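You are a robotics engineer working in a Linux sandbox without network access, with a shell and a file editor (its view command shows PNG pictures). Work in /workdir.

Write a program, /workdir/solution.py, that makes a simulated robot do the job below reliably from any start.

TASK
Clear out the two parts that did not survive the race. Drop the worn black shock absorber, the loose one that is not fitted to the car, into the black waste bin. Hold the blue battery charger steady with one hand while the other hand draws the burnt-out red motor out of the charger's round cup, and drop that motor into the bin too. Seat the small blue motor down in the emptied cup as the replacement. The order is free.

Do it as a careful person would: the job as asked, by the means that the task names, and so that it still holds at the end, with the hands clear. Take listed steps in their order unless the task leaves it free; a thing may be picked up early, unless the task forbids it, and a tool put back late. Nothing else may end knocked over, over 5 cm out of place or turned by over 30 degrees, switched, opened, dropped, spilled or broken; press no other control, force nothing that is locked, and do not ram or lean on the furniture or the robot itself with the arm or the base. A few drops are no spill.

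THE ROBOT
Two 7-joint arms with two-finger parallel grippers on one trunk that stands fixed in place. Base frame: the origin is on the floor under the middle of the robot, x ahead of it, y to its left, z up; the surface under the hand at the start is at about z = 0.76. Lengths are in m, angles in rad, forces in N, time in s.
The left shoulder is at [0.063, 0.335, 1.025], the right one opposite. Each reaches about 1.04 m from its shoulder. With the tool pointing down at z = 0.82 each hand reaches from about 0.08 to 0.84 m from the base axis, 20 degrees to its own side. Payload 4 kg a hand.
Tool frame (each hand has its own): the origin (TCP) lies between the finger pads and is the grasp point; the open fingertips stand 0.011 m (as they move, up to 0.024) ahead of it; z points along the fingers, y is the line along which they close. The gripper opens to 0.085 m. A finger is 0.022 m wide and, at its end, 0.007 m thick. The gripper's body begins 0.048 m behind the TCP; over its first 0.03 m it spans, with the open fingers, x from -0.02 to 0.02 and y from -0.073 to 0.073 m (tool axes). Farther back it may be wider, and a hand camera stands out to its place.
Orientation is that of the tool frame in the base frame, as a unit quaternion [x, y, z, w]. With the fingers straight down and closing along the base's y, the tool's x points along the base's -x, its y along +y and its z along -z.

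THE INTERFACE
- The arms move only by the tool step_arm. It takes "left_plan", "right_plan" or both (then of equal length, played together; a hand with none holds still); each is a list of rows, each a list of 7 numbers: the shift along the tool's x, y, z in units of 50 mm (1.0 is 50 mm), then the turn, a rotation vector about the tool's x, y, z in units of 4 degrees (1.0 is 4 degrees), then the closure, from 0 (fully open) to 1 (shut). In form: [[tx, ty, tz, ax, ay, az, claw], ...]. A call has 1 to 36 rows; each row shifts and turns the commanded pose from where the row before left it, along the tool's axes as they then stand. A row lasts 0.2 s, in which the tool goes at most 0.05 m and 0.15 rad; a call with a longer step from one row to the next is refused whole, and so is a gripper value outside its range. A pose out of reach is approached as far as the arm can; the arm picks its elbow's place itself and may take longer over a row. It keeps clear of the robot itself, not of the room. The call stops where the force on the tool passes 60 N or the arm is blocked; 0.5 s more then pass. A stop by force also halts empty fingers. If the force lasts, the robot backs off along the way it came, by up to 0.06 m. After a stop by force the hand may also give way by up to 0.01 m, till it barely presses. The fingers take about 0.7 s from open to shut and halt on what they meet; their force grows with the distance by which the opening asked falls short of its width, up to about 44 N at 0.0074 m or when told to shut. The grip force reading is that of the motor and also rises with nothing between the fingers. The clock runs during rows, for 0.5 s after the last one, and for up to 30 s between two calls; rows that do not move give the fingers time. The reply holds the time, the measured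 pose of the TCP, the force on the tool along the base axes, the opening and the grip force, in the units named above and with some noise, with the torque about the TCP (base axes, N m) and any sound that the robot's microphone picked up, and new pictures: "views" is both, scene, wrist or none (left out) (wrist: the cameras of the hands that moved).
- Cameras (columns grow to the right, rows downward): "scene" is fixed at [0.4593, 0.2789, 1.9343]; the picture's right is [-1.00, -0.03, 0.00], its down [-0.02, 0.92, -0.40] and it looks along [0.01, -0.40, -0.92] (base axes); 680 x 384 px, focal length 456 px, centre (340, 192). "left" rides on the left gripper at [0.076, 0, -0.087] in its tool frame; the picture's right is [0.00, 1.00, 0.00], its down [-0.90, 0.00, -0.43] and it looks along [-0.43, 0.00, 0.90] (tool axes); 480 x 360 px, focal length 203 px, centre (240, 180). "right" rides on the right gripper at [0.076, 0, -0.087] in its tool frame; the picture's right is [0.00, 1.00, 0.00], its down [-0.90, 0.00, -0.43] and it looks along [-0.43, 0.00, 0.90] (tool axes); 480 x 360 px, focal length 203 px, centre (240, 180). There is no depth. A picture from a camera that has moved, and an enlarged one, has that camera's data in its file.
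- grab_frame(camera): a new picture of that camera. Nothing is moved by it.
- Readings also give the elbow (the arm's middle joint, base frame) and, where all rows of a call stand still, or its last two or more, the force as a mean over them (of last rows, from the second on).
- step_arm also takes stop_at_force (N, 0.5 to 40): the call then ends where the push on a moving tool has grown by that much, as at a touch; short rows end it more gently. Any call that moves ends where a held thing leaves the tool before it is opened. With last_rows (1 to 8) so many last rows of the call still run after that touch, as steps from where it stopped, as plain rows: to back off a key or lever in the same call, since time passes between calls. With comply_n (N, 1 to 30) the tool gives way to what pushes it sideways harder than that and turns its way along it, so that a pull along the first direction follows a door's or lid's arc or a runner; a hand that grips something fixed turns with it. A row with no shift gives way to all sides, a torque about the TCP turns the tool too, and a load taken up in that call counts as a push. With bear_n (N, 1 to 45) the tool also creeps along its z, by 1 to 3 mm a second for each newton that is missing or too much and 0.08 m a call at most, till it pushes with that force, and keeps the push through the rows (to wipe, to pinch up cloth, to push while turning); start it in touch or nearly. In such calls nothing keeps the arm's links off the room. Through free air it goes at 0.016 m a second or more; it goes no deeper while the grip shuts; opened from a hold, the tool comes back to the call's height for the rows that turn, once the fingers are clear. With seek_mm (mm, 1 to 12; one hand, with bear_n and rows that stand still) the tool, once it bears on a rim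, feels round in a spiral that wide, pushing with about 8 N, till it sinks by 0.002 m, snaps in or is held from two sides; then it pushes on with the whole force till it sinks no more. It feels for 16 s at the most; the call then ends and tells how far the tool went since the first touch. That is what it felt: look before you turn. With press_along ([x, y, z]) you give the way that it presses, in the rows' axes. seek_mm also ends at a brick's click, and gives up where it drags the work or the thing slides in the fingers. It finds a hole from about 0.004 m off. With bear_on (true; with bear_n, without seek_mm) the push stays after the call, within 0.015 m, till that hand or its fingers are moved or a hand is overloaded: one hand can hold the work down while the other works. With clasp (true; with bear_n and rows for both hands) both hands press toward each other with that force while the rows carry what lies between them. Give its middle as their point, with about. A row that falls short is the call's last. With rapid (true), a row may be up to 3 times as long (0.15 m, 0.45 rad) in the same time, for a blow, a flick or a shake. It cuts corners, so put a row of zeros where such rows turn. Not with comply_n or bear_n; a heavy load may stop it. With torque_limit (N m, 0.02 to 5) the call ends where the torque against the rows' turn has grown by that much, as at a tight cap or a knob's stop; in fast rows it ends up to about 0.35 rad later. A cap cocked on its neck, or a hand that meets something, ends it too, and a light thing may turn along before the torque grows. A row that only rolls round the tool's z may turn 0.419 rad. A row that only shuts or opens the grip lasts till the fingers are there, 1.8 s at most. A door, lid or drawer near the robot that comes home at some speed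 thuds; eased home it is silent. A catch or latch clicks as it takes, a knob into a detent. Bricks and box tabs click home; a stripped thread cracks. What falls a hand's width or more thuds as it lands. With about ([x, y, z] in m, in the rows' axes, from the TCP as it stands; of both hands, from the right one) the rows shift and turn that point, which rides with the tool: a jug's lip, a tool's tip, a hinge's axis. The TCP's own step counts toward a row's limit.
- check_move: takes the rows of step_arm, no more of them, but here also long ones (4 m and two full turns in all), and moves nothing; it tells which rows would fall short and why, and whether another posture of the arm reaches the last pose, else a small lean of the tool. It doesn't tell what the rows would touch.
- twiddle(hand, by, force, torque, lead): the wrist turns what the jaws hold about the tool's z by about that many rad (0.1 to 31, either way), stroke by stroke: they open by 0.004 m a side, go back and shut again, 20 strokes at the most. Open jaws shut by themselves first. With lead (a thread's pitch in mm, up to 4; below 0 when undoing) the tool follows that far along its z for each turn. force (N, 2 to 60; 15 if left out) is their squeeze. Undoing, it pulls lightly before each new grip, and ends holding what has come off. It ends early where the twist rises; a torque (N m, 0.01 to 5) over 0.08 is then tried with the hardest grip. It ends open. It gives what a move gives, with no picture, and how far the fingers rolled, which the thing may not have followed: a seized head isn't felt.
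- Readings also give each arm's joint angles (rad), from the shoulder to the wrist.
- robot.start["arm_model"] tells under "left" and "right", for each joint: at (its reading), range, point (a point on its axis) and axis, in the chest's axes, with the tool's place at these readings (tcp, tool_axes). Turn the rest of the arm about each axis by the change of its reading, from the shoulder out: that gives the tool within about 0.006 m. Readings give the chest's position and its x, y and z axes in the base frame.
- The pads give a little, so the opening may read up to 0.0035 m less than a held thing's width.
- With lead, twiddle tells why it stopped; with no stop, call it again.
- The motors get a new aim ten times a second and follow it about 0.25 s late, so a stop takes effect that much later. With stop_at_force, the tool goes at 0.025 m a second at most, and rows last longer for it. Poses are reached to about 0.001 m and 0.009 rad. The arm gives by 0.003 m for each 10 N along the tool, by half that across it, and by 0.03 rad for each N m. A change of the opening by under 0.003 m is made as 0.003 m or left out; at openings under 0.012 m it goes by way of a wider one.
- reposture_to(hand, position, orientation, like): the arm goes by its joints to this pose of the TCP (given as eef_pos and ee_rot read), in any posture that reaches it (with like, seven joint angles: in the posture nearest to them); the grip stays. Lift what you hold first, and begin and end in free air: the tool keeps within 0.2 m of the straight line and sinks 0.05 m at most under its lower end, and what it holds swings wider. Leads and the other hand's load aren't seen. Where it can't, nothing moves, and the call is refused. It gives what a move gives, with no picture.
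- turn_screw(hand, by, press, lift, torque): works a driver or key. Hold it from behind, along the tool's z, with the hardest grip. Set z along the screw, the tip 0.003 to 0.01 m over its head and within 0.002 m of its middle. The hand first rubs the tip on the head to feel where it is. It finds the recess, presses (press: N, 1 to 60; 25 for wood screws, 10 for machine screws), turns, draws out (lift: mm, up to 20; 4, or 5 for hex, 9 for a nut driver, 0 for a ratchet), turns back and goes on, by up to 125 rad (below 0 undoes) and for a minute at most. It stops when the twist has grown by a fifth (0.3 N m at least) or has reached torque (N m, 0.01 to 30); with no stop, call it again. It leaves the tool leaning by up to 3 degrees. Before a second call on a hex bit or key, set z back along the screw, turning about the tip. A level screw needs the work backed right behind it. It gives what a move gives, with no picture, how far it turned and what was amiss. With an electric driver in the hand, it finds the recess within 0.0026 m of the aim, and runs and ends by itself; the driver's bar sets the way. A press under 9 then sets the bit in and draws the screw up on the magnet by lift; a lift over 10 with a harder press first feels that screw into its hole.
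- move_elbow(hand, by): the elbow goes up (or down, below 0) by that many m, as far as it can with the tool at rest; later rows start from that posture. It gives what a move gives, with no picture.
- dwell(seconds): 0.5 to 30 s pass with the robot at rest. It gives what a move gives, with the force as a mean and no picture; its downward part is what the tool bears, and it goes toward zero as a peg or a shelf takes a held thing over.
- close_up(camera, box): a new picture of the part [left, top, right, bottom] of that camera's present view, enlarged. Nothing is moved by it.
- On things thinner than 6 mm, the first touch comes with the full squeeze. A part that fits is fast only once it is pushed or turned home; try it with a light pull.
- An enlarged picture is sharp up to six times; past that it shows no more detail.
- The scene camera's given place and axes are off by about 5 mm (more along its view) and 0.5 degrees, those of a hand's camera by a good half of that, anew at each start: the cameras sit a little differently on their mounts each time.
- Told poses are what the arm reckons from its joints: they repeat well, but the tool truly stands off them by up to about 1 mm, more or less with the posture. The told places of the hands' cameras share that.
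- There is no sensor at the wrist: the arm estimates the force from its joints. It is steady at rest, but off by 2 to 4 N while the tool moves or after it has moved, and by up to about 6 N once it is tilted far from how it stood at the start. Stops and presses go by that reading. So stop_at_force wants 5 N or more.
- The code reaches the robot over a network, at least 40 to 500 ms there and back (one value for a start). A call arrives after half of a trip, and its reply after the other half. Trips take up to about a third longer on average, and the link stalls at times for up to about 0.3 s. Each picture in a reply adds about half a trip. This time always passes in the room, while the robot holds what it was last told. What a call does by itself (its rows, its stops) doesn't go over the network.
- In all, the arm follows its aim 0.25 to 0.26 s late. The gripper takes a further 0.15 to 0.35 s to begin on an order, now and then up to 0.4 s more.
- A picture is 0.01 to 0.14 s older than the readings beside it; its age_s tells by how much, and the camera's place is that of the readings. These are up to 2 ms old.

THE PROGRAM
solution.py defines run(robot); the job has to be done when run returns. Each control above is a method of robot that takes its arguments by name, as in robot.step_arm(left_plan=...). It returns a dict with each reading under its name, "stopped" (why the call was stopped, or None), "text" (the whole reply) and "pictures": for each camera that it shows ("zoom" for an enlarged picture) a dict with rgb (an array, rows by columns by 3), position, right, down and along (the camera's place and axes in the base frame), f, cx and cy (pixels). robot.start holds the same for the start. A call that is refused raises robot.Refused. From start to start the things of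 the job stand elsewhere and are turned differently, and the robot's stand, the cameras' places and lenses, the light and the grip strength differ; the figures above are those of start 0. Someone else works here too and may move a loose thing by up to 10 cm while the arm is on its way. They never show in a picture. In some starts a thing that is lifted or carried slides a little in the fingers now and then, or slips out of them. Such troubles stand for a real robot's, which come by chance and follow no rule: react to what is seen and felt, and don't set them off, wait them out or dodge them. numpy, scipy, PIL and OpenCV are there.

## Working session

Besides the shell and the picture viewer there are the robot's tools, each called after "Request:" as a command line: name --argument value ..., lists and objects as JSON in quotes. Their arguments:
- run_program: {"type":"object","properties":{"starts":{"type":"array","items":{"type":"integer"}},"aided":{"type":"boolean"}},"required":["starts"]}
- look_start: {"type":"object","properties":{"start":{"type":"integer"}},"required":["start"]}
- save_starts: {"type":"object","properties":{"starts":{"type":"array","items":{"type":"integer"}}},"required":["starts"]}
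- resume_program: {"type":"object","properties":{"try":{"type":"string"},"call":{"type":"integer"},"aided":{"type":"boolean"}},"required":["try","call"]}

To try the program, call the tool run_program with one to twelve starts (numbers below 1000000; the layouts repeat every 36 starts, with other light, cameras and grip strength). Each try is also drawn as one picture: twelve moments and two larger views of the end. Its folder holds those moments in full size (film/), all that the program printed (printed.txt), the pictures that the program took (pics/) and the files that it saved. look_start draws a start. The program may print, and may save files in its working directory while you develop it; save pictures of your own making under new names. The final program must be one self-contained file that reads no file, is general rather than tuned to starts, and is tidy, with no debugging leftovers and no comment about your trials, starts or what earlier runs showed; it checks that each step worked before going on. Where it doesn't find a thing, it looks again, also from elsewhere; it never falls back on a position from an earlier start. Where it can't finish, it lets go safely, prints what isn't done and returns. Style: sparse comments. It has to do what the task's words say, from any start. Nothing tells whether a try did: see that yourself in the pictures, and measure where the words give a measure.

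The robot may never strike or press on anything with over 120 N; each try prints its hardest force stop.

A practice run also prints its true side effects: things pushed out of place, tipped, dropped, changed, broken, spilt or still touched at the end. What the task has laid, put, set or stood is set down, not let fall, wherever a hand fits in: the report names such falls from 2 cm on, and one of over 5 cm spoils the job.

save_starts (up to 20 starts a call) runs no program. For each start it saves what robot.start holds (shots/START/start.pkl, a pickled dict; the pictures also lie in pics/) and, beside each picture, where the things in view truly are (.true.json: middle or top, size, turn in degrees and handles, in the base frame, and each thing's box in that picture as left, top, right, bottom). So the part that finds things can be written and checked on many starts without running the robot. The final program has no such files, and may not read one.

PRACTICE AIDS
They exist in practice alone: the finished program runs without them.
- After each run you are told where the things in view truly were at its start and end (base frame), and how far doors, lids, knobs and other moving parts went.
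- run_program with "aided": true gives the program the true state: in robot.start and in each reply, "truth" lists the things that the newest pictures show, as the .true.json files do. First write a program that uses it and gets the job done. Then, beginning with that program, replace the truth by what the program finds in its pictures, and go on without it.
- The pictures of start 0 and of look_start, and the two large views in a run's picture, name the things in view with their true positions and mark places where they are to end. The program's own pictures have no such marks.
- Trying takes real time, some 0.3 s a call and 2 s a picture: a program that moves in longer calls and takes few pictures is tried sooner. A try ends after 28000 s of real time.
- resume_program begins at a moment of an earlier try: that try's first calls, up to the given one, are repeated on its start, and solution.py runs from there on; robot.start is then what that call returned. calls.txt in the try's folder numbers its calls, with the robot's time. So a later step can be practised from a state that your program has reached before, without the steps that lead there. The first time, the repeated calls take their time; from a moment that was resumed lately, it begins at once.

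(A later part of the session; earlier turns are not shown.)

Request:
run_program --starts '[911483,911497,911555,911579,911627,911632,911699,911715,911749,911789,911810,911873]'

```text
start 911483: the program ran to its end; ended at 177 s after 99 calls; force stops 0; side effects: none; picture: runs/072_start911483/film.png
truly, at the start (base frame, m): shock absorber middle [0.934, -0.078, 0.781], turned -90.0 degrees; waste bin middle [0.466, -0.209, 0.895], turned -72.0 degrees; battery charger middle [0.665, 0.076, 0.79], turned 8.0 degrees; electric motor middle [0.723, 0.062, 0.829], turned 8.0 degrees; electric motor middle [0.998, 0.159, 0.8], turned -22.0 degrees; charger motor cup top [0.723, 0.061, 0.802], turned 8.0 degrees
truly, at the end (base frame, m): shock absorber middle [0.4, -0.185, 0.772], turned -66.0 degrees; waste bin middle [0.466, -0.211, 0.895], turned -72.0 degrees; battery charger middle [0.665, 0.076, 0.79], turned 8.0 degrees; electric motor middle [0.511, -0.263, 0.782], turned -30.0 degrees; electric motor middle [0.723, 0.063, 0.829], turned -18.0 degrees; charger motor cup top [0.723, 0.061, 0.802], turned 8.0 degrees; motor shaft middle [0.723, 0.063, 0.836], turned to 0.0 degrees (shut 0.0, open 360.0); charger mode dial middle [0.628, 0.016, 0.81], turned to 0.0 degrees (shut 0.0, open 120.0); charger start key middle [0.677, 0.022, 0.802], slid to -0.0 (shut 0.0, open 0.002)
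truly, parts that move: charger start key slides from 0 (shut) to 2 (open) mm: -0 at the start, -0 to -0 on the way, -0 at the end; motor shaft turns from 0 (shut) to 360 (open) degrees: -0 at the start, -0 to 2.2 on the way, 0 at the end; motor shaft turns from 0 (shut) to 360 (open) degrees: -0 at the start, -0 to -0 on the way, -0 at the end; motor shaft turns from 0 (shut) to 360 (open) degrees: 0 at the start, 0 to 0 on the way, 0 at the end; upper washers drawer slides from 0 (shut) to 125 (open) mm: 0 at the start, 0 to 0 on the way, 0 at the end; lower washers drawer slides from 0 (shut) to 125 (open) mm: 0 at the start, 0 to 0 on the way, 0 at the end; upper bearings drawer slides from 0 (shut) to 125 (open) mm: 0 at the start, 0 to 0 on the way, 0 at the end; charger mode dial turns from 0 (shut) to 120 (open) degrees: 0 at the start, 0 to 0 on the way, 0 at the end
Done: the shock absorber and the red motor are in the bin, and the blue motor is in the cup.

start 911497: the program ran to its end; ended at 177 s after 102 calls; force stops 0; side effects: none; picture: runs/072_start911497/film.png
truly, at the start (base frame, m): shock absorber middle [0.834, -0.128, 0.781], turned -90.0 degrees; waste bin middle [0.329, -0.308, 0.895], turned 93.0 degrees; battery charger middle [0.595, 0.059, 0.79], turned -124.0 degrees; electric motor middle [0.546, 0.026, 0.829], turned -124.0 degrees; electric motor middle [0.854, 0.147, 0.8], turned 147.0 degrees; charger motor cup top [0.546, 0.026, 0.802], turned -124.0 degrees
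truly, at the end (base frame, m): waste bin middle [0.329, -0.309, 0.895], turned 93.0 degrees; battery charger middle [0.595, 0.059, 0.79], turned -124.0 degrees; electric motor middle [0.547, 0.026, 0.829], turned 147.0 degrees; charger motor cup top [0.546, 0.026, 0.802], turned -124.0 degrees; motor shaft middle [0.547, 0.026, 0.836], turned to -0.0 degrees (shut 0.0, open 360.0); charger mode dial middle [0.576, 0.126, 0.81], turned to 0.0 degrees (shut 0.0, open 120.0); charger start key middle [0.547, 0.086, 0.802], slid to -0.0 (shut 0.0, open 0.002); upper washers drawer middle [0.93, 0.269, 1.008], slid to 0.0 (shut 0.0, open 0.125); wire spool middle [0.25, -0.75, 0.775], turned -90.0 degrees; parts tray middle [0.32, -0.9, 0.77], turned -90.0 degrees; lower washers drawer middle [0.93, 0.269, 0.935], slid to 0.0 (shut 0.0, open 0.125)
truly, parts that move: lower washers drawer slides from 0 (shut) to 125 (open) mm: 0 at the start, 0 to 0 on the way, 0 at the end; motor shaft turns from 0 (shut) to 360 (open) degrees: 0 at the start, 0 to 2.3 on the way, -0 at the end; charger mode dial turns from 0 (shut) to 120 (open) degrees: 0 at the start, 0 to 0 on the way, 0 at the end; charger start key slides from 0 (shut) to 2 (open) mm: -0 at the start, -0 to -0 on the way, -0 at the end; motor shaft turns from 0 (shut) to 360 (open) degrees: -0 at the start, -0 to -0 on the way, -0 at the end; motor shaft turns from 0 (shut) to 360 (open) degrees: 0 at the start, 0 to 0 on the way, 0 at the end; upper washers drawer slides from 0 (shut) to 125 (open) mm: 0 at the start, 0 to 0 on the way, 0 at the end; front right car wheel turns from 0 (shut) to 360 (open) degrees: -0 at the start, -0 to -0 on the way, -0 at the end
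Done: the shock absorber and the red motor are in the bin, and the blue motor is in the cup.

start 911555: the program ran to its end; ended at 208 s after 101 calls; force stops 0; side effects: none; picture: runs/072_start911555/film.png
truly, at the start (base frame, m): shock absorber middle [0.934, -0.078, 0.781], turned -90.0 degrees; waste bin middle [0.466, -0.209, 0.895], turned -72.0 degrees; battery charger middle [0.665, 0.076, 0.79], turned 8.0 degrees; electric motor middle [0.723, 0.062, 0.829], turned 8.0 degrees; electric motor middle [0.998, 0.159, 0.8], turned -22.0 degrees; charger motor cup top [0.723, 0.061, 0.802], turned 8.0 degrees
truly, at the end (base frame, m): waste bin middle [0.466, -0.209, 0.895], turned -72.0 degrees; battery charger middle [0.665, 0.076, 0.79], turned 8.0 degrees; electric motor middle [0.436, -0.234, 0.791], turned -14.0 degrees; electric motor middle [0.722, 0.061, 0.829], turned -13.0 degrees; charger motor cup top [0.722, 0.061, 0.802], turned 8.0 degrees; motor shaft middle [0.722, 0.061, 0.836], turned to 0.0 degrees (shut 0.0, open 360.0); charger mode dial middle [0.628, 0.016, 0.81], turned to 0.0 degrees (shut 0.0, open 120.0); charger start key middle [0.677, 0.022, 0.802], slid to -0.0 (shut 0.0, open 0.002); kitchen scale middle [0.42, -0.55, 0.769], turned -90.0 degrees
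truly, parts that move: charger start key slides from 0 (shut) to 2 (open) mm: -0 at the start, -0 to -0 on the way, -0 at the end; motor shaft turns from 0 (shut) to 360 (open) degrees: -0 at the start, -0 to -0 on the way, 0 at the end; motor shaft turns from 0 (shut) to 360 (open) degrees: -0 at the start, -0 to -0 on the way, -0 at the end; motor shaft turns from 0 (shut) to 360 (open) degrees: 0 at the start, 0 to 0 on the way, 0 at the end; upper washers drawer slides from 0 (shut) to 125 (open) mm: 0 at the start, 0 to 0 on the way, 0 at the end; lower washers drawer slides from 0 (shut) to 125 (open) mm: 0 at the start, 0 to 0 on the way, 0 at the end; charger mode dial turns from 0 (shut) to 120 (open) degrees: 0 at the start, 0 to 0 on the way, 0 at the end; front right car wheel turns from 0 (shut) to 360 (open) degrees: -0 at the start, -0 to -0 on the way, -0 at the end
Done: the shock absorber and the red motor are in the bin, and the blue motor is in the cup.

start 911579: the program ran to its end; ended at 229 s after 115 calls; force stops 0; side effects: none; picture: runs/072_start911579/film.png
truly, at the start (base frame, m): shock absorber middle [0.884, -0.128, 0.781], turned -90.0 degrees; waste bin middle [0.369, -0.281, 0.895], turned 20.0 degrees; battery charger middle [0.6, 0.036, 0.79], turned -107.0 degrees; electric motor middle [0.563, -0.01, 0.829], turned -107.0 degrees; electric motor middle [0.857, 0.106, 0.8], turned 171.0 degrees; charger motor cup top [0.563, -0.01, 0.802], turned -107.0 degrees
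truly, at the end (base frame, m): shock absorber middle [0.341, -0.29, 0.772], turned 153.0 degrees; waste bin middle [0.37, -0.282, 0.895], turned 20.0 degrees; battery charger middle [0.6, 0.036, 0.79], turned -107.0 degrees; electric motor middle [0.563, -0.009, 0.829], turned -177.0 degrees; charger motor cup top [0.563, -0.01, 0.802], turned -107.0 degrees; motor shaft middle [0.563, -0.009, 0.836], turned to -0.0 degrees (shut 0.0, open 360.0); charger mode dial middle [0.561, 0.095, 0.81], turned to 0.0 degrees (shut 0.0, open 120.0); charger start key middle [0.546, 0.047, 0.802], slid to -0.0 (shut 0.0, open 0.002); front right car wheel middle [0.706, -0.227, 0.793], turned to -0.0 degrees (shut 0.0, open 360.0); battery charger cord middle [0.75, -0.031, 0.796]; front suspension arm middle [0.701, -0.262, 0.782], turned to -0.0 degrees (shut 0.0, open 6.0)
truly, parts that move: lower washers drawer slides from 0 (shut) to 125 (open) mm: 0 at the start, 0 to 0 on the way, 0 at the end; upper washers drawer slides from 0 (shut) to 125 (open) mm: 0 at the start, 0 to 0 on the way, 0 at the end; upper bearings drawer slides from 0 (shut) to 125 (open) mm: 0 at the start, 0 to 0 on the way, 0 at the end; lower bearings drawer slides from 0 (shut) to 125 (open) mm: 0 at the start, 0 to 0 on the way, 0 at the end; motor shaft turns from 0 (shut) to 360 (open) degrees: -0 at the start, -0 to 1.4 on the way, -0 at the end; charger mode dial turns from 0 (shut) to 120 (open) degrees: 0 at the start, 0 to 0 on the way, 0 at the end; motor shaft turns from 0 (shut) to 360 (open) degrees: 0 at the start, 0 to 0 on the way, 0 at the end; charger start key slides from 0 (shut) to 2 (open) mm: -0 at the start, -0 to -0 on the way, -0 at the end
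Done: the shock absorber and the red motor are in the bin, and the blue motor is in the cup.

start 911627: the program ran to its end; ended at 193 s after 105 calls; force stops 0; side effects: none; picture: runs/072_start911627/film.png
truly, at the start (base frame, m): shock absorber middle [0.934, -0.078, 0.781], turned -90.0 degrees; waste bin middle [0.466, -0.209, 0.895], turned -72.0 degrees; battery charger middle [0.665, 0.076, 0.79], turned 8.0 degrees; electric motor middle [0.723, 0.062, 0.829], turned 8.0 degrees; electric motor middle [0.998, 0.159, 0.8], turned -22.0 degrees; charger motor cup top [0.723, 0.061, 0.802], turned 8.0 degrees
truly, at the end (base frame, m): shock absorber middle [0.493, -0.267, 0.772], turned 68.0 degrees; waste bin middle [0.466, -0.209, 0.895], turned -72.0 degrees; battery charger middle [0.665, 0.076, 0.79], turned 8.0 degrees; electric motor middle [0.427, -0.247, 0.782], turned -16.0 degrees; electric motor middle [0.722, 0.059, 0.829], turned -26.0 degrees; charger motor cup top [0.722, 0.061, 0.802], turned 8.0 degrees; motor shaft middle [0.722, 0.059, 0.836], turned to 0.0 degrees (shut 0.0, open 360.0); charger mode dial middle [0.628, 0.016, 0.81], turned to 0.0 degrees (shut 0.0, open 120.0); charger start key middle [0.677, 0.022, 0.802], slid to -0.0 (shut 0.0, open 0.002)
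truly, parts that move: charger start key slides from 0 (shut) to 2 (open) mm: -0 at the start, -0 to -0 on the way, -0 at the end; motor shaft turns from 0 (shut) to 360 (open) degrees: -0 at the start, -1.2 to -0 on the way, 0 at the end; motor shaft turns from 0 (shut) to 360 (open) degrees: -0 at the start, -0 to -0 on the way, -0 at the end; motor shaft turns from 0 (shut) to 360 (open) degrees: 0 at the start, 0 to 0 on the way, 0 at the end; upper washers drawer slides from 0 (shut) to 125 (open) mm: 0 at the start, 0 to 0 on the way, 0 at the end; lower washers drawer slides from 0 (shut) to 125 (open) mm: 0 at the start, 0 to 0 on the way, 0 at the end; upper bearings drawer slides from 0 (shut) to 125 (open) mm: 0 at the start, 0 to 0 on the way, 0 at the end; upper wheel nuts drawer slides from 0 (shut) to 125 (open) mm: 0 at the start, 0 to 0 on the way, 0 at the end
Done: the shock absorber and the red motor are in the bin, and the blue motor is in the cup.

start 911632: the program ran to its end; ended at 207 s after 101 calls; force stops 0; side effects: none; picture: runs/072_start911632/film.png
truly, at the start (base frame, m): shock absorber middle [0.884, -0.078, 0.781], turned -90.0 degrees; waste bin middle [0.354, -0.206, 0.895], turned 104.0 degrees; battery charger middle [0.685, 0.027, 0.79], turned 9.0 degrees; electric motor middle [0.743, 0.014, 0.829], turned 9.0 degrees; electric motor middle [0.99, 0.169, 0.8], turned -31.0 degrees; charger motor cup top [0.743, 0.014, 0.802], turned 9.0 degrees
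truly, at the end (base frame, m): waste bin middle [0.353, -0.207, 0.895], turned 105.0 degrees; battery charger middle [0.685, 0.027, 0.79], turned 9.0 degrees; electric motor middle [0.342, -0.252, 0.782], turned -18.0 degrees; electric motor middle [0.743, 0.014, 0.829], turned -26.0 degrees; charger motor cup top [0.743, 0.014, 0.802], turned 9.0 degrees; motor shaft middle [0.743, 0.014, 0.836], turned to -0.0 degrees (shut 0.0, open 360.0); charger mode dial middle [0.65, -0.034, 0.81], turned to 0.0 degrees (shut 0.0, open 120.0); charger start key middle [0.699, -0.027, 0.802], slid to -0.0 (shut 0.0, open 0.002)
truly, parts that move: lower washers drawer slides from 0 (shut) to 125 (open) mm: 0 at the start, 0 to 0 on the way, 0 at the end; motor shaft turns from 0 (shut) to 360 (open) degrees: 0 at the start, -0.5 to 0 on the way, -0 at the end; motor shaft turns from 0 (shut) to 360 (open) degrees: 0 at the start, 0 to 0 on the way, 0 at the end; motor shaft turns from 0 (shut) to 360 (open) degrees: -0 at the start, -0 to -0 on the way, -0 at the end; upper washers drawer slides from 0 (shut) to 125 (open) mm: 0 at the start, 0 to 0 on the way, 0 at the end; upper bearings drawer slides from 0 (shut) to 125 (open) mm: 0 at the start, 0 to 0 on the way, 0 at the end; charger mode dial turns from 0 (shut) to 120 (open) degrees: 0 at the start, 0 to 0 on the way, 0 at the end; charger start key slides from 0 (shut) to 2 (open) mm: -0 at the start, -0 to -0 on the way, -0 at the end
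Done: the shock absorber and the red motor are in the bin, and the blue motor is in the cup.

start 911699: the program ran to its end; ended at 223 s after 110 calls; force stops 0; side effects: none; picture: runs/072_start911699/film.png
truly, at the start (base frame, m): shock absorber middle [0.934, -0.078, 0.781], turned -90.0 degrees; waste bin middle [0.466, -0.209, 0.895], turned -72.0 degrees; battery charger middle [0.665, 0.076, 0.79], turned 8.0 degrees; electric motor middle [0.723, 0.062, 0.829], turned 8.0 degrees; electric motor middle [0.998, 0.159, 0.8], turned -22.0 degrees; charger motor cup top [0.723, 0.061, 0.802], turned 8.0 degrees
truly, at the end (base frame, m): waste bin middle [0.466, -0.21, 0.895], turned -72.0 degrees; battery charger middle [0.665, 0.076, 0.79], turned 8.0 degrees; electric motor middle [0.724, 0.06, 0.829], turned -22.0 degrees; charger motor cup top [0.723, 0.061, 0.802], turned 8.0 degrees; motor shaft middle [0.724, 0.06, 0.836], turned to 0.0 degrees (shut 0.0, open 360.0); charger mode dial middle [0.628, 0.016, 0.81], turned to 0.0 degrees (shut 0.0, open 120.0); charger start key middle [0.677, 0.022, 0.802], slid to -0.0 (shut 0.0, open 0.002)
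truly, parts that move: charger start key slides from 0 (shut) to 2 (open) mm: -0 at the start, -0 to -0 on the way, -0 at the end; motor shaft turns from 0 (shut) to 360 (open) degrees: 0 at the start, -0.3 to 0 on the way, 0 at the end; upper washers drawer slides from 0 (shut) to 125 (open) mm: 0 at the start, 0 to 0 on the way, 0 at the end; lower washers drawer slides from 0 (shut) to 125 (open) mm: 0 at the start, 0 to 0 on the way, 0 at the end; upper bearings drawer slides from 0 (shut) to 125 (open) mm: 0 at the start, 0 to 0 on the way, 0 at the end; upper wheel nuts drawer slides from 0 (shut) to 125 (open) mm: 0 at the start, 0 to 0 on the way, 0 at the end; charger mode dial turns from 0 (shut) to 120 (open) degrees: 0 at the start, 0 to 0 on the way, 0 at the end; front right car wheel turns from 0 (shut) to 360 (open) degrees: -0 at the start, -0 to -0 on the way, -0 at the end
Done: the shock absorber and the red motor are in the bin, and the blue motor is in the cup.

start 911715: the program ran to its end; ended at 245 s after 118 calls; force stops 0; side effects: none; picture: runs/072_start911715/film.png
truly, at the start (base frame, m): shock absorber middle [0.783, -0.101, 0.769], turned 3.0 degrees; waste bin middle [0.408, -0.281, 0.895], turned 65.0 degrees; battery charger middle [0.508, 0.066, 0.79], turned -38.0 degrees; electric motor middle [0.537, 0.014, 0.829], turned -38.0 degrees; electric motor middle [0.919, 0.164, 0.8], turned -56.0 degrees; charger motor cup top [0.537, 0.014, 0.802], turned -38.0 degrees; charger mode dial middle [0.439, 0.052, 0.81], turned to 0.0 degrees (shut 0.0, open 120.0)
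truly, at the end (base frame, m): waste bin middle [0.408, -0.281, 0.895], turned 65.0 degrees; battery charger middle [0.508, 0.066, 0.79], turned -38.0 degrees; electric motor middle [0.535, 0.014, 0.829], turned -85.0 degrees; charger motor cup top [0.537, 0.015, 0.802], turned -38.0 degrees; motor shaft middle [0.535, 0.014, 0.836], turned to -0.0 degrees (shut 0.0, open 360.0); upper wheel nuts drawer middle [0.93, 0.416, 1.008], slid to 0.0 (shut 0.0, open 0.125); front right car wheel middle [0.656, -0.177, 0.793], turned to -0.0 degrees (shut 0.0, open 360.0); front suspension arm middle [0.651, -0.212, 0.782], turned to -0.0 degrees (shut 0.0, open 6.0); upper washers drawer middle [0.93, 0.319, 1.008], slid to 0.0 (shut 0.0, open 0.125); charger start key middle [0.478, 0.02, 0.802], slid to -0.0 (shut 0.0, open 0.002); left steering hub middle [0.65, -0.311, 0.792], turned to -0.0 degrees (shut -18.0, open 18.0); pit towel middle [0.65, 0.578, 0.761], its own corners [[0.532, 0.668, 0.763], [0.527, 0.499, 0.761], [0.764, 0.493, 0.761], [0.768, 0.662, 0.761]], 100% lying open; front suspension arm middle [0.645, -0.291, 0.782], turned to -0.0 degrees (shut 0.0, open 6.0); sponge middle [0.59, 0.38, 0.776]; front left car wheel middle [0.644, -0.326, 0.793], turned to -0.0 degrees (shut 0.0, open 360.0)
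truly, parts that move: charger mode dial turns from 0 (shut) to 120 (open) degrees: 0 at the start, 0 to 0 on the way, 0 at the end; motor shaft turns from 0 (shut) to 360 (open) degrees: -0 at the start, -0 to -0 on the way, -0 at the end; charger start key slides from 0 (shut) to 2 (open) mm: -0 at the start, -0 to -0 on the way, -0 at the end; front right car wheel turns from 0 (shut) to 360 (open) degrees: -0 at the start, -0 to -0 on the way, -0 at the end; front suspension arm turns from 0 (shut) to 6 (open) degrees: -0 at the start, -0 to -0 on the way, -0 at the end; front left car wheel turns from 0 (shut) to 360 (open) degrees: -0 at the start, -0 to -0 on the way, -0 at the end; spur gear turns from 0 (shut) to 360 (open) degrees: -0 at the start, -0 to -0 on the way, -0 at the end; rear right car wheel turns from 0 (shut) to 360 (open) degrees: -0 at the start, -0 to -0 on the way, -0 at the end
Done: the shock absorber and the red motor are in the bin, and the blue motor is in the cup.

start 911749: the program ran to its end; ended at 308 s after 180 calls; force stops 0; side effects: none; picture: runs/072_start911749/film.png
truly, at the start (base frame, m): shock absorber middle [0.834, -0.128, 0.781], turned -90.0 degrees; waste bin middle [0.329, -0.308, 0.895], turned 93.0 degrees; battery charger middle [0.595, 0.059, 0.79], turned -124.0 degrees; electric motor middle [0.546, 0.026, 0.829], turned -124.0 degrees; electric motor middle [0.854, 0.147, 0.8], turned 147.0 degrees; charger motor cup top [0.546, 0.026, 0.802], turned -124.0 degrees
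truly, at the end (base frame, m): waste bin middle [0.329, -0.308, 0.895], turned 93.0 degrees; battery charger middle [0.595, 0.059, 0.79], turned -124.0 degrees; electric motor middle [0.546, 0.026, 0.829], turned 144.0 degrees; charger motor cup top [0.546, 0.026, 0.802], turned -124.0 degrees; motor shaft middle [0.546, 0.026, 0.836], turned to 0.0 degrees (shut 0.0, open 360.0); charger mode dial middle [0.576, 0.127, 0.81], turned to 0.0 degrees (shut 0.0, open 120.0); charger start key middle [0.547, 0.086, 0.802], slid to -0.0 (shut 0.0, open 0.002); upper washers drawer middle [0.93, 0.269, 1.008], slid to 0.0 (shut 0.0, open 0.125)
truly, parts that move: lower washers drawer slides from 0 (shut) to 125 (open) mm: 0 at the start, 0 to 0 on the way, 0 at the end; motor shaft turns from 0 (shut) to 360 (open) degrees: 0 at the start, 0 to 3.7 on the way, 0 at the end; charger mode dial turns from 0 (shut) to 120 (open) degrees: 0 at the start, 0 to 0 on the way, 0 at the end; charger start key slides from 0 (shut) to 2 (open) mm: -0 at the start, -0 to -0 on the way, -0 at the end; motor shaft turns from 0 (shut) to 360 (open) degrees: -0 at the start, -0 to -0 on the way, -0 at the end; motor shaft turns from 0 (shut) to 360 (open) degrees: 0 at the start, 0 to 0 on the way, 0 at the end; front right car wheel turns from 0 (shut) to 360 (open) degrees: -0 at the start, -0 to -0 on the way, -0 at the end; front suspension arm turns from 0 (shut) to 6 (open) degrees: -0 at the start, -0 to -0 on the way, -0 at the end
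Done: the shock absorber and the red motor are in the bin, and the blue motor is in the cup.

start 911789: the program ran to its end; ended at 184 s after 100 calls; force stops 0; side effects: none; picture: runs/072_start911789/film.png
truly, at the start (base frame, m): shock absorber middle [0.516, 0.128, 0.781], turned 90.0 degrees; waste bin middle [0.957, 0.159, 0.895], turned -30.0 degrees; battery charger middle [0.7, -0.08, 0.79], turned 90.0 degrees; electric motor middle [0.722, -0.025, 0.829], turned 90.0 degrees; electric motor middle [0.369, -0.178, 0.8], turned -167.0 degrees; charger motor cup top [0.722, -0.025, 0.802], turned 90.0 degrees; upper washers drawer middle [0.42, -0.269, 1.008], slid to 0.0 (shut 0.0, open 0.125); upper wheel nuts drawer middle [0.42, -0.366, 1.008], slid to 0.0 (shut 0.0, open 0.125); lower washers drawer middle [0.42, -0.269, 0.935], slid to 0.0 (shut 0.0, open 0.125); lower wheel nuts drawer middle [0.42, -0.366, 0.935], slid to 0.0 (shut 0.0, open 0.125); drive pins drawer middle [0.42, -0.463, 1.008], slid to 0.0 (shut 0.0, open 0.125); upper bearings drawer middle [0.42, -0.269, 0.862], slid to 0.0 (shut 0.0, open 0.125); hex driver middle [0.373, 0.083, 0.849], turned 85.0 degrees; hex driver middle [0.371, 0.062, 0.849], turned 85.0 degrees; hex driver middle [0.37, 0.042, 0.849], turned 85.0 degrees; shocks drawer middle [0.42, -0.463, 0.935], slid to 0.0 (shut 0.0, open 0.125)
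truly, at the end (base frame, m): shock absorber middle [0.896, 0.155, 0.771], turned -7.0 degrees; waste bin middle [0.933, 0.146, 0.895], turned -29.0 degrees; battery charger middle [0.7, -0.08, 0.79], turned 90.0 degrees; electric motor middle [0.959, 0.128, 0.782], turned 174.0 degrees; electric motor middle [0.722, -0.025, 0.829], turned -92.0 degrees; charger motor cup top [0.722, -0.025, 0.802], turned 90.0 degrees; upper wheel nuts drawer middle [0.42, -0.366, 1.008], slid to 0.0 (shut 0.0, open 0.125); upper washers drawer middle [0.42, -0.269, 1.008], slid to 0.0 (shut 0.0, open 0.125); drive pins drawer middle [0.42, -0.463, 1.008], slid to 0.0 (shut 0.0, open 0.125); lower wheel nuts drawer middle [0.42, -0.366, 0.935], slid to 0.0 (shut 0.0, open 0.125); upper screws drawer middle [0.42, -0.56, 1.008], slid to 0.0 (shut 0.0, open 0.125); lower washers drawer middle [0.42, -0.269, 0.935], slid to 0.0 (shut 0.0, open 0.125); shocks drawer middle [0.42, -0.463, 0.935], slid to 0.0 (shut 0.0, open 0.125)
truly, parts that move: upper washers drawer slides from 0 (shut) to 125 (open) mm: 0 at the start, 0 to 0 on the way, 0 at the end; upper wheel nuts drawer slides from 0 (shut) to 125 (open) mm: 0 at the start, 0 to 0 on the way, 0 at the end; lower washers drawer slides from 0 (shut) to 125 (open) mm: 0 at the start, 0 to 0 on the way, 0 at the end; lower wheel nuts drawer slides from 0 (shut) to 125 (open) mm: 0 at the start, 0 to 0 on the way, 0 at the end; drive pins drawer slides from 0 (shut) to 125 (open) mm: 0 at the start, 0 to 0 on the way, 0 at the end; upper bearings drawer slides from 0 (shut) to 125 (open) mm: 0 at the start, 0 to 0 on the way, 0 at the end; shocks drawer slides from 0 (shut) to 125 (open) mm: 0 at the start, 0 to 0 on the way,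 0 at the end; motor shaft turns from 0 (shut) to 360 (open) degrees: 0 at the start, 0 to 0 on the way, -0 at the end
Done: the shock absorber and the red motor are in the bin, and the blue motor is in the cup.

start 911810: the program ran to its end; ended at 163 s after 91 calls; force stops 0; side effects: none; picture: runs/072_start911810/film.png
truly, at the start (base frame, m): shock absorber middle [0.834, -0.028, 0.781], turned -90.0 degrees; waste bin middle [0.317, -0.235, 0.895], turned -164.0 degrees; battery charger middle [0.464, 0.124, 0.79], turned -157.0 degrees; electric motor middle [0.405, 0.123, 0.829], turned -157.0 degrees; electric motor middle [0.877, 0.17, 0.8], turned -43.0 degrees; charger motor cup top [0.405, 0.123, 0.802], turned -157.0 degrees
truly, at the end (base frame, m): waste bin middle [0.317, -0.236, 0.895], turned -164.0 degrees; battery charger middle [0.464, 0.124, 0.79], turned -157.0 degrees; electric motor middle [0.406, 0.123, 0.829], turned -8.0 degrees; charger motor cup top [0.405, 0.123, 0.802], turned -157.0 degrees; spray bottle trigger middle [0.835, -0.472, 0.985], turned to -0.0 degrees (shut 0.0, open 20.0); oil bottle cap middle [0.755, -0.48, 0.863], turned -90.0 degrees; charger mode dial middle [0.484, 0.191, 0.81], turned to 0.0 degrees (shut 0.0, open 120.0); motor shaft middle [0.406, 0.123, 0.836], turned to 0.0 degrees (shut 0.0, open 360.0); measuring cup middle [0.67, -0.475, 0.79], turned -90.0 degrees; charger start key middle [0.438, 0.173, 0.802], slid to -0.0 (shut 0.0, open 0.002); battery pack middle [0.575, -0.51, 0.771], turned -87.0 degrees; shock oil bottle middle [0.755, -0.48, 0.814], turned -90.0 degrees; battery pack middle [0.505, -0.52, 0.771], turned -94.0 degrees
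truly, parts that move: motor shaft turns from 0 (shut) to 360 (open) degrees: -0 at the start, -0 to 1.6 on the way, 0 at the end; charger mode dial turns from 0 (shut) to 120 (open) degrees: 0 at the start, 0 to 0 on the way, 0 at the end; charger start key slides from 0 (shut) to 2 (open) mm: -0 at the start, -0 to -0 on the way, -0 at the end; front right car wheel turns from 0 (shut) to 360 (open) degrees: -0 at the start, -0 to -0 on the way, -0 at the end; front suspension arm turns from 0 (shut) to 6 (open) degrees: -0 at the start, -0 to -0 on the way, -0 at the end; front left car wheel turns from 0 (shut) to 360 (open) degrees: -0 at the start, -0 to -0 on the way, -0 at the end; kitchen scale tare button slides from 0 (shut) to 2 (open) mm: -0 at the start, -0 to -0 on the way, -0 at the end; left steering hub turns from -18 (shut) to 18 (open) degrees: -0 at the start, -0 to -0 on the way, -0 at the end
Done: the shock absorber and the red motor are in the bin, and the blue motor is in the cup.

start 911873: the program ran to its end; ended at 211 s after 103 calls; force stops 0; side effects: none; picture: runs/072_start911873/film.png
truly, at the start (base frame, m): shock absorber middle [0.834, 0.322, 0.781], turned -90.0 degrees; waste bin middle [0.292, 0.123, 0.895], turned 23.0 degrees; battery charger middle [0.625, 0.47, 0.79], turned 159.0 degrees; electric motor middle [0.581, 0.51, 0.829], turned 159.0 degrees; electric motor middle [0.987, 0.623, 0.8], turned -31.0 degrees; charger motor cup top [0.581, 0.51, 0.802], turned 159.0 degrees
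truly, at the end (base frame, m): waste bin middle [0.291, 0.122, 0.895], turned 22.0 degrees; battery charger middle [0.625, 0.466, 0.79], turned 158.0 degrees; electric motor middle [0.275, 0.073, 0.782], turned 147.0 degrees; electric motor middle [0.584, 0.507, 0.829], turned -100.0 degrees; charger motor cup top [0.583, 0.508, 0.802], turned 158.0 degrees; spray bottle trigger middle [0.835, -0.122, 0.985], turned to -0.0 degrees (shut 0.0, open 20.0); oil bottle cap middle [0.755, -0.13, 0.863], turned -90.0 degrees; measuring cup middle [0.67, -0.125, 0.79], turned -90.0 degrees; battery pack middle [0.575, -0.16, 0.771], turned -87.0 degrees; shock oil bottle middle [0.755, -0.13, 0.814], turned -90.0 degrees; battery pack middle [0.505, -0.17, 0.771], turned -94.0 degrees; spray bottle middle [0.872, -0.122, 0.895], turned 0.0 degrees
truly, parts that move: charger mode dial turns from 0 (shut) to 120 (open) degrees: 0 at the start, 0 to 0 on the way, 0 at the end; front right car wheel turns from 0 (shut) to 360 (open) degrees: -0 at the start, -0 to -0 on the way, -0 at the end; front suspension arm turns from 0 (shut) to 6 (open) degrees: -0 at the start, -0 to -0 on the way, -0 at the end; motor shaft turns from 0 (shut) to 360 (open) degrees: -0 at the start, -0.9 to -0 on the way, -0 at the end; charger start key slides from 0 (shut) to 2 (open) mm: -0 at the start, -0 to -0 on the way, -0 at the end; right steering hub turns from -18 (shut) to 18 (open) degrees: -0 at the start, -0 to -0 on the way, -0 at the end; front left car wheel turns from 0 (shut) to 360 (open) degrees: -0 at the start, -0 to -0 on the way, -0 at the end; left steering hub turns from -18 (shut) to 18 (open) degrees: -0 at the start, -0 to -0 on the way, -0 at the end
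Done: the shock absorber and the red motor are in the bin, and the blue motor is in the cup.
```

```bash
cd /workdir; cmp solution.py dev/final_072.py && echo same; ls runs | tail -20; cat dev/binviews.py; cd runs; grep -c dwell 072_*/calls.txt
```

```text
same
068_start911015
068_start911041
068_start911056
068_start911099
068_start911151
069_start911015
070_start911015
071_start911015
072_start911483
072_start911497
072_start911555
072_start911579
072_start911627
072_start911632
072_start911699
072_start911715
072_start911749
072_start911789
072_start911810
072_start911873
"""Per run: the last hand picture over the bin (cropped to its floor) and the last hand picture of all."""
import sys, glob, json, numpy as np
from PIL import Image, ImageDraw
tiles=[]
for d in sys.argv[2:]:
    fs=[f for f in sorted(glob.glob(d+'/pics/*.png')) if 'zoom' not in f and 'scene' not in f][4:]
    over=[f for f in fs if (np.asarray(Image.open(f).convert('L'))[40:220,150:330]<60).mean()>0.8]
    a=Image.open(over[-1]).convert('RGB').point(lambda v:int(255*(v/255)**0.5)).crop((140,70,340,270)).resize((300,300),Image.LANCZOS)
    b=Image.open(fs[-1]).convert('RGB').crop((90,30,390,330))
    for im,f in ((a,over[-1]),(b,fs[-1])):
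        ImageDraw.Draw(im).text((3,3),d.split('start')[-1]+' '+f.split('/')[-1],fill=(255,255,0)); tiles.append(im)
W=6
sheet=Image.new('RGB',(W*300,(len(tiles)+W-1)//W*300))
for i,im in enumerate(tiles): sheet.paste(im,(i%W*300,i//W*300))
sheet.save(sys.argv[1])
072_start911483/calls.txt:0
072_start911497/calls.txt:0
072_start911555/calls.txt:0
072_start911579/calls.txt:0
072_start911627/calls.txt:0
072_start911632/calls.txt:0
072_start911699/calls.txt:0
072_start911715/calls.txt:0
072_start911749/calls.txt:3
072_start911789/calls.txt:0
072_start911810/calls.txt:0
072_start911873/calls.txt:0
```

```bash
cd /workdir/runs; mkdir -p /workdir/v; python ../dev/binviews.py /workdir/v/x.png 072_*; ls -la /workdir/v/x.png; for d in 072_*; do echo == $d; cat $d/printed.txt | tail -8; done
```

```text
-rw-r--r-- 1 agent agent 3197655 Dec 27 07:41 /workdir/v/x.png
== 072_start911483
Done: the shock absorber and the red motor are in the bin, and the blue motor is in the cup.
== 072_start911497
Done: the shock absorber and the red motor are in the bin, and the blue motor is in the cup.
== 072_start911555
Done: the shock absorber and the red motor are in the bin, and the blue motor is in the cup.
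== 072_start911579
Done: the shock absorber and the red motor are in the bin, and the blue motor is in the cup.
== 072_start911627
Done: the shock absorber and the red motor are in the bin, and the blue motor is in the cup.
== 072_start911632
Done: the shock absorber and the red motor are in the bin, and the blue motor is in the cup.
== 072_start911699
Done: the shock absorber and the red motor are in the bin, and the blue motor is in the cup.
== 072_start911715
Done: the shock absorber and the red motor are in the bin, and the blue motor is in the cup.
== 072_start911749
Done: the shock absorber and the red motor are in the bin, and the blue motor is in the cup.
== 072_start911789
Done: the shock absorber and the red motor are in the bin, and the blue motor is in the cup.
== 072_start911810
Done: the shock absorber and the red motor are in the bin, and the blue motor is in the cup.
== 072_start911873
Done: the shock absorber and the red motor are in the bin, and the blue motor is in the cup.
```

View /workdir/v/x.png

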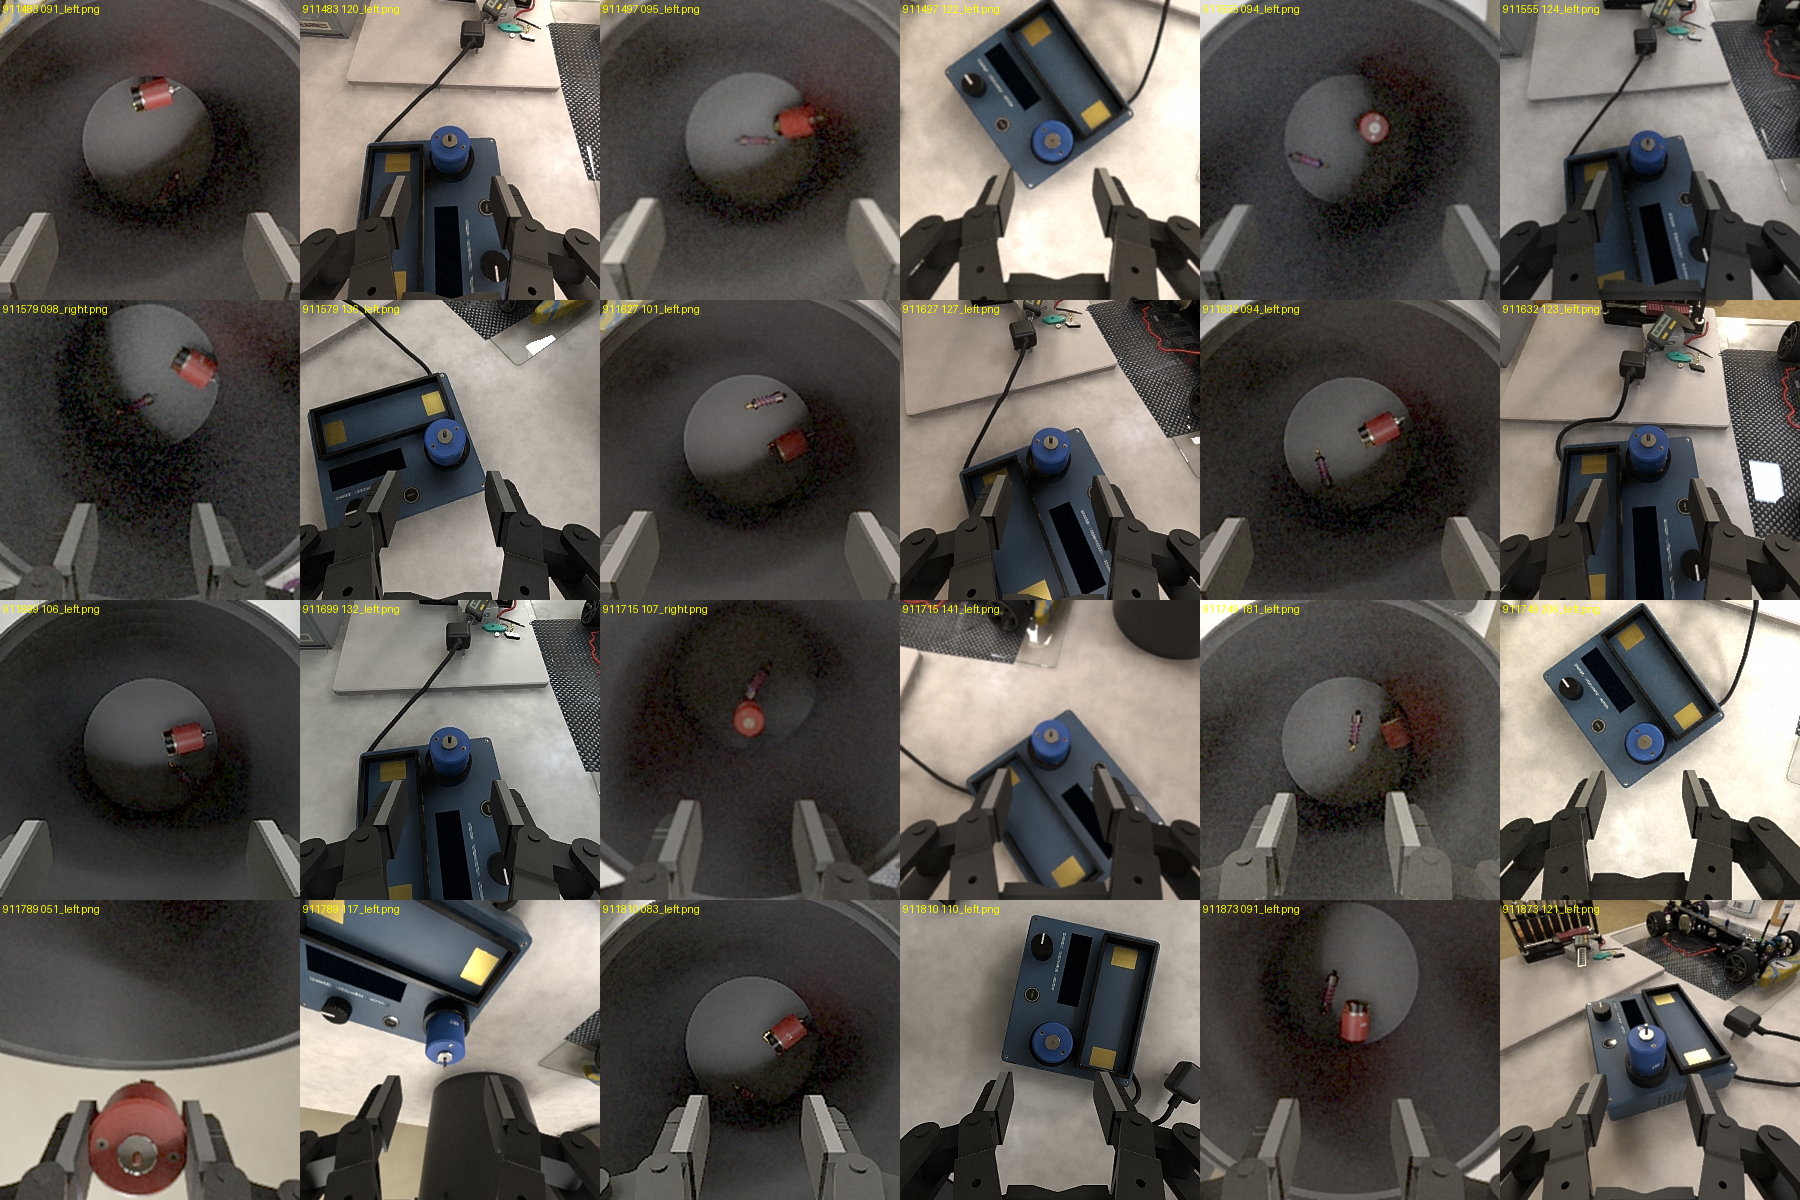

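```bash
cd /workdir/runs; ls 072_start911749 072_start911749/film; cut -c1-150 072_start911749/calls.txt | head -200
```

```text
072_start911749:
calls.txt
film
film.png
pics
printed.txt
solution.py

072_start911749/film:
00_0s.png
01_19s.png
02_41s.png
03_61s.png
04_87s.png
05_99s.png
06_123s.png
07_142s.png
08_177s.png
09_209s.png
10_247s.png
11_308s.png
1 0.1 s grab_frame
2 0.2 s grab_frame
3 0.7 s grab_frame
4 7.2 s step_arm
5 12.3 s reposture_to
6 12.4 s grab_frame
7 12.8 s close_up
8 19.4 s step_arm
9 22.3 s reposture_to
10 23.1 s step_arm
11 23.1 s grab_frame
12 23.2 s close_up
13 26.7 s reposture_to
14 27.5 s step_arm
15 27.5 s grab_frame
16 29.5 s step_arm
17 29.6 s grab_frame
18 31.8 s step_arm
19 33.0 s step_arm
20 34.3 s step_arm
21 36.8 s step_arm
22 40.8 s reposture_to
23 41.6 s step_arm
24 41.6 s grab_frame
25 41.8 s close_up
26 44.5 s step_arm
27 44.7 s grab_frame
28 46.7 s step_arm
29 46.7 s grab_frame
30 48.9 s step_arm
31 50.8 s step_arm
32 52.8 s step_arm
33 54.1 s step_arm
34 56.7 s dwell
35 58.5 s step_arm
36 59.3 s step_arm
37 60.8 s step_arm
38 60.9 s grab_frame
39 62.8 s reposture_to
40 62.9 s grab_frame
41 63.2 s close_up
42 67.3 s step_arm
43 67.6 s grab_frame
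44 67.7 s close_up
45 69.9 s step_arm
46 69.9 s grab_frame
47 71.9 s step_arm
48 72.0 s grab_frame
49 74.2 s step_arm
50 75.5 s step_arm
51 76.9 s step_arm
52 78.8 s step_arm
53 81.2 s reposture_to
54 83.3 s reposture_to
55 84.8 s step_arm
56 84.8 s grab_frame
57 85.0 s close_up
58 86.6 s step_arm
59 86.6 s grab_frame
60 88.6 s step_arm
61 88.7 s grab_frame
62 90.9 s step_arm
63 92.8 s step_arm
64 94.7 s step_arm
65 96.5 s step_arm
66 97.8 s step_arm
67 99.3 s step_arm
68 99.4 s grab_frame
69 103.0 s step_arm
70 104.4 s step_arm
71 107.0 s dwell
72 107.0 s grab_frame
73 109.5 s reposture_to
74 109.5 s grab_frame
75 109.8 s close_up
76 112.0 s step_arm
77 116.3 s reposture_to
78 118.3 s reposture_to
79 121.6 s reposture_to
80 122.3 s step_arm
81 122.4 s grab_frame
82 122.5 s close_up
83 123.9 s step_arm
84 123.9 s grab_frame
85 125.9 s step_arm
86 126.0 s grab_frame
87 128.2 s step_arm
88 130.1 s step_arm
89 131.8 s step_arm
90 131.9 s grab_frame
91 137.8 s step_arm
92 137.9 s grab_frame
93 142.3 s step_arm
94 143.4 s step_arm
95 144.4 s step_arm
96 147.3 s step_arm
97 147.3 s grab_frame
98 148.7 s step_arm
99 149.6 s grab_frame
100 153.6 s reposture_to
101 156.0 s reposture_to
102 157.6 s reposture_to
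103 157.7 s grab_frame
104 158.5 s close_up
105 163.6 s step_arm
106 167.1 s reposture_to
107 170.9 s reposture_to
108 171.6 s step_arm
109 171.7 s grab_frame
110 171.8 s close_up
111 174.4 s step_arm
112 174.5 s grab_frame
113 177.2 s step_arm
114 177.3 s grab_frame
115 179.5 s step_arm
116 181.3 s step_arm
117 183.0 s step_arm
118 183.1 s grab_frame
119 188.5 s reposture_to
120 192.6 s step_arm
121 194.7 s step_arm
122 197.2 s dwell
123 197.3 s grab_frame
124 201.0 s reposture_to
125 201.0 s grab_frame
126 204.1 s reposture_to
127 204.2 s grab_frame
128 208.8 s reposture_to
129 208.8 s grab_frame
130 209.2 s close_up
131 211.4 s reposture_to
132 211.5 s grab_frame
133 211.8 s close_up
134 227.1 s step_arm
135 230.6 s reposture_to
136 231.3 s step_arm
137 231.3 s grab_frame
138 231.5 s close_up
139 239.3 s step_arm
140 239.3 s grab_frame
141 241.3 s step_arm
142 241.4 s grab_frame
143 243.6 s step_arm
144 245.6 s step_arm
145 247.3 s step_arm
146 247.4 s grab_frame
147 254.5 s step_arm
148 254.5 s grab_frame
149 257.5 s step_arm
150 258.8 s step_arm
151 259.8 s step_arm
152 261.8 s step_arm
153 261.8 s grab_frame
154 263.2 s step_arm
155 271.5 s step_arm
156 273.5 s reposture_to
157 276.0 s reposture_to
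158 276.7 s step_arm
159 276.8 s grab_frame
160 276.9 s close_up
161 282.1 s step_arm
162 282.1 s grab_frame
163 284.1 s step_arm
164 284.2 s grab_frame
165 286.4 s step_arm
166 288.3 s step_arm
167 290.1 s step_arm
168 294.2 s step_arm
169 294.3 s grab_frame
170 294.4 s close_up
171 294.8 s close_up
172 295.6 s step_arm
173 298.4 s step_arm
174 299.6 s step_arm
175 301.1 s step_arm
176 301.2 s grab_frame
177 301.3 s close_up
178 301.4 s close_up
179 304.4 s reposture_to
180 308.1 s reposture_to
```

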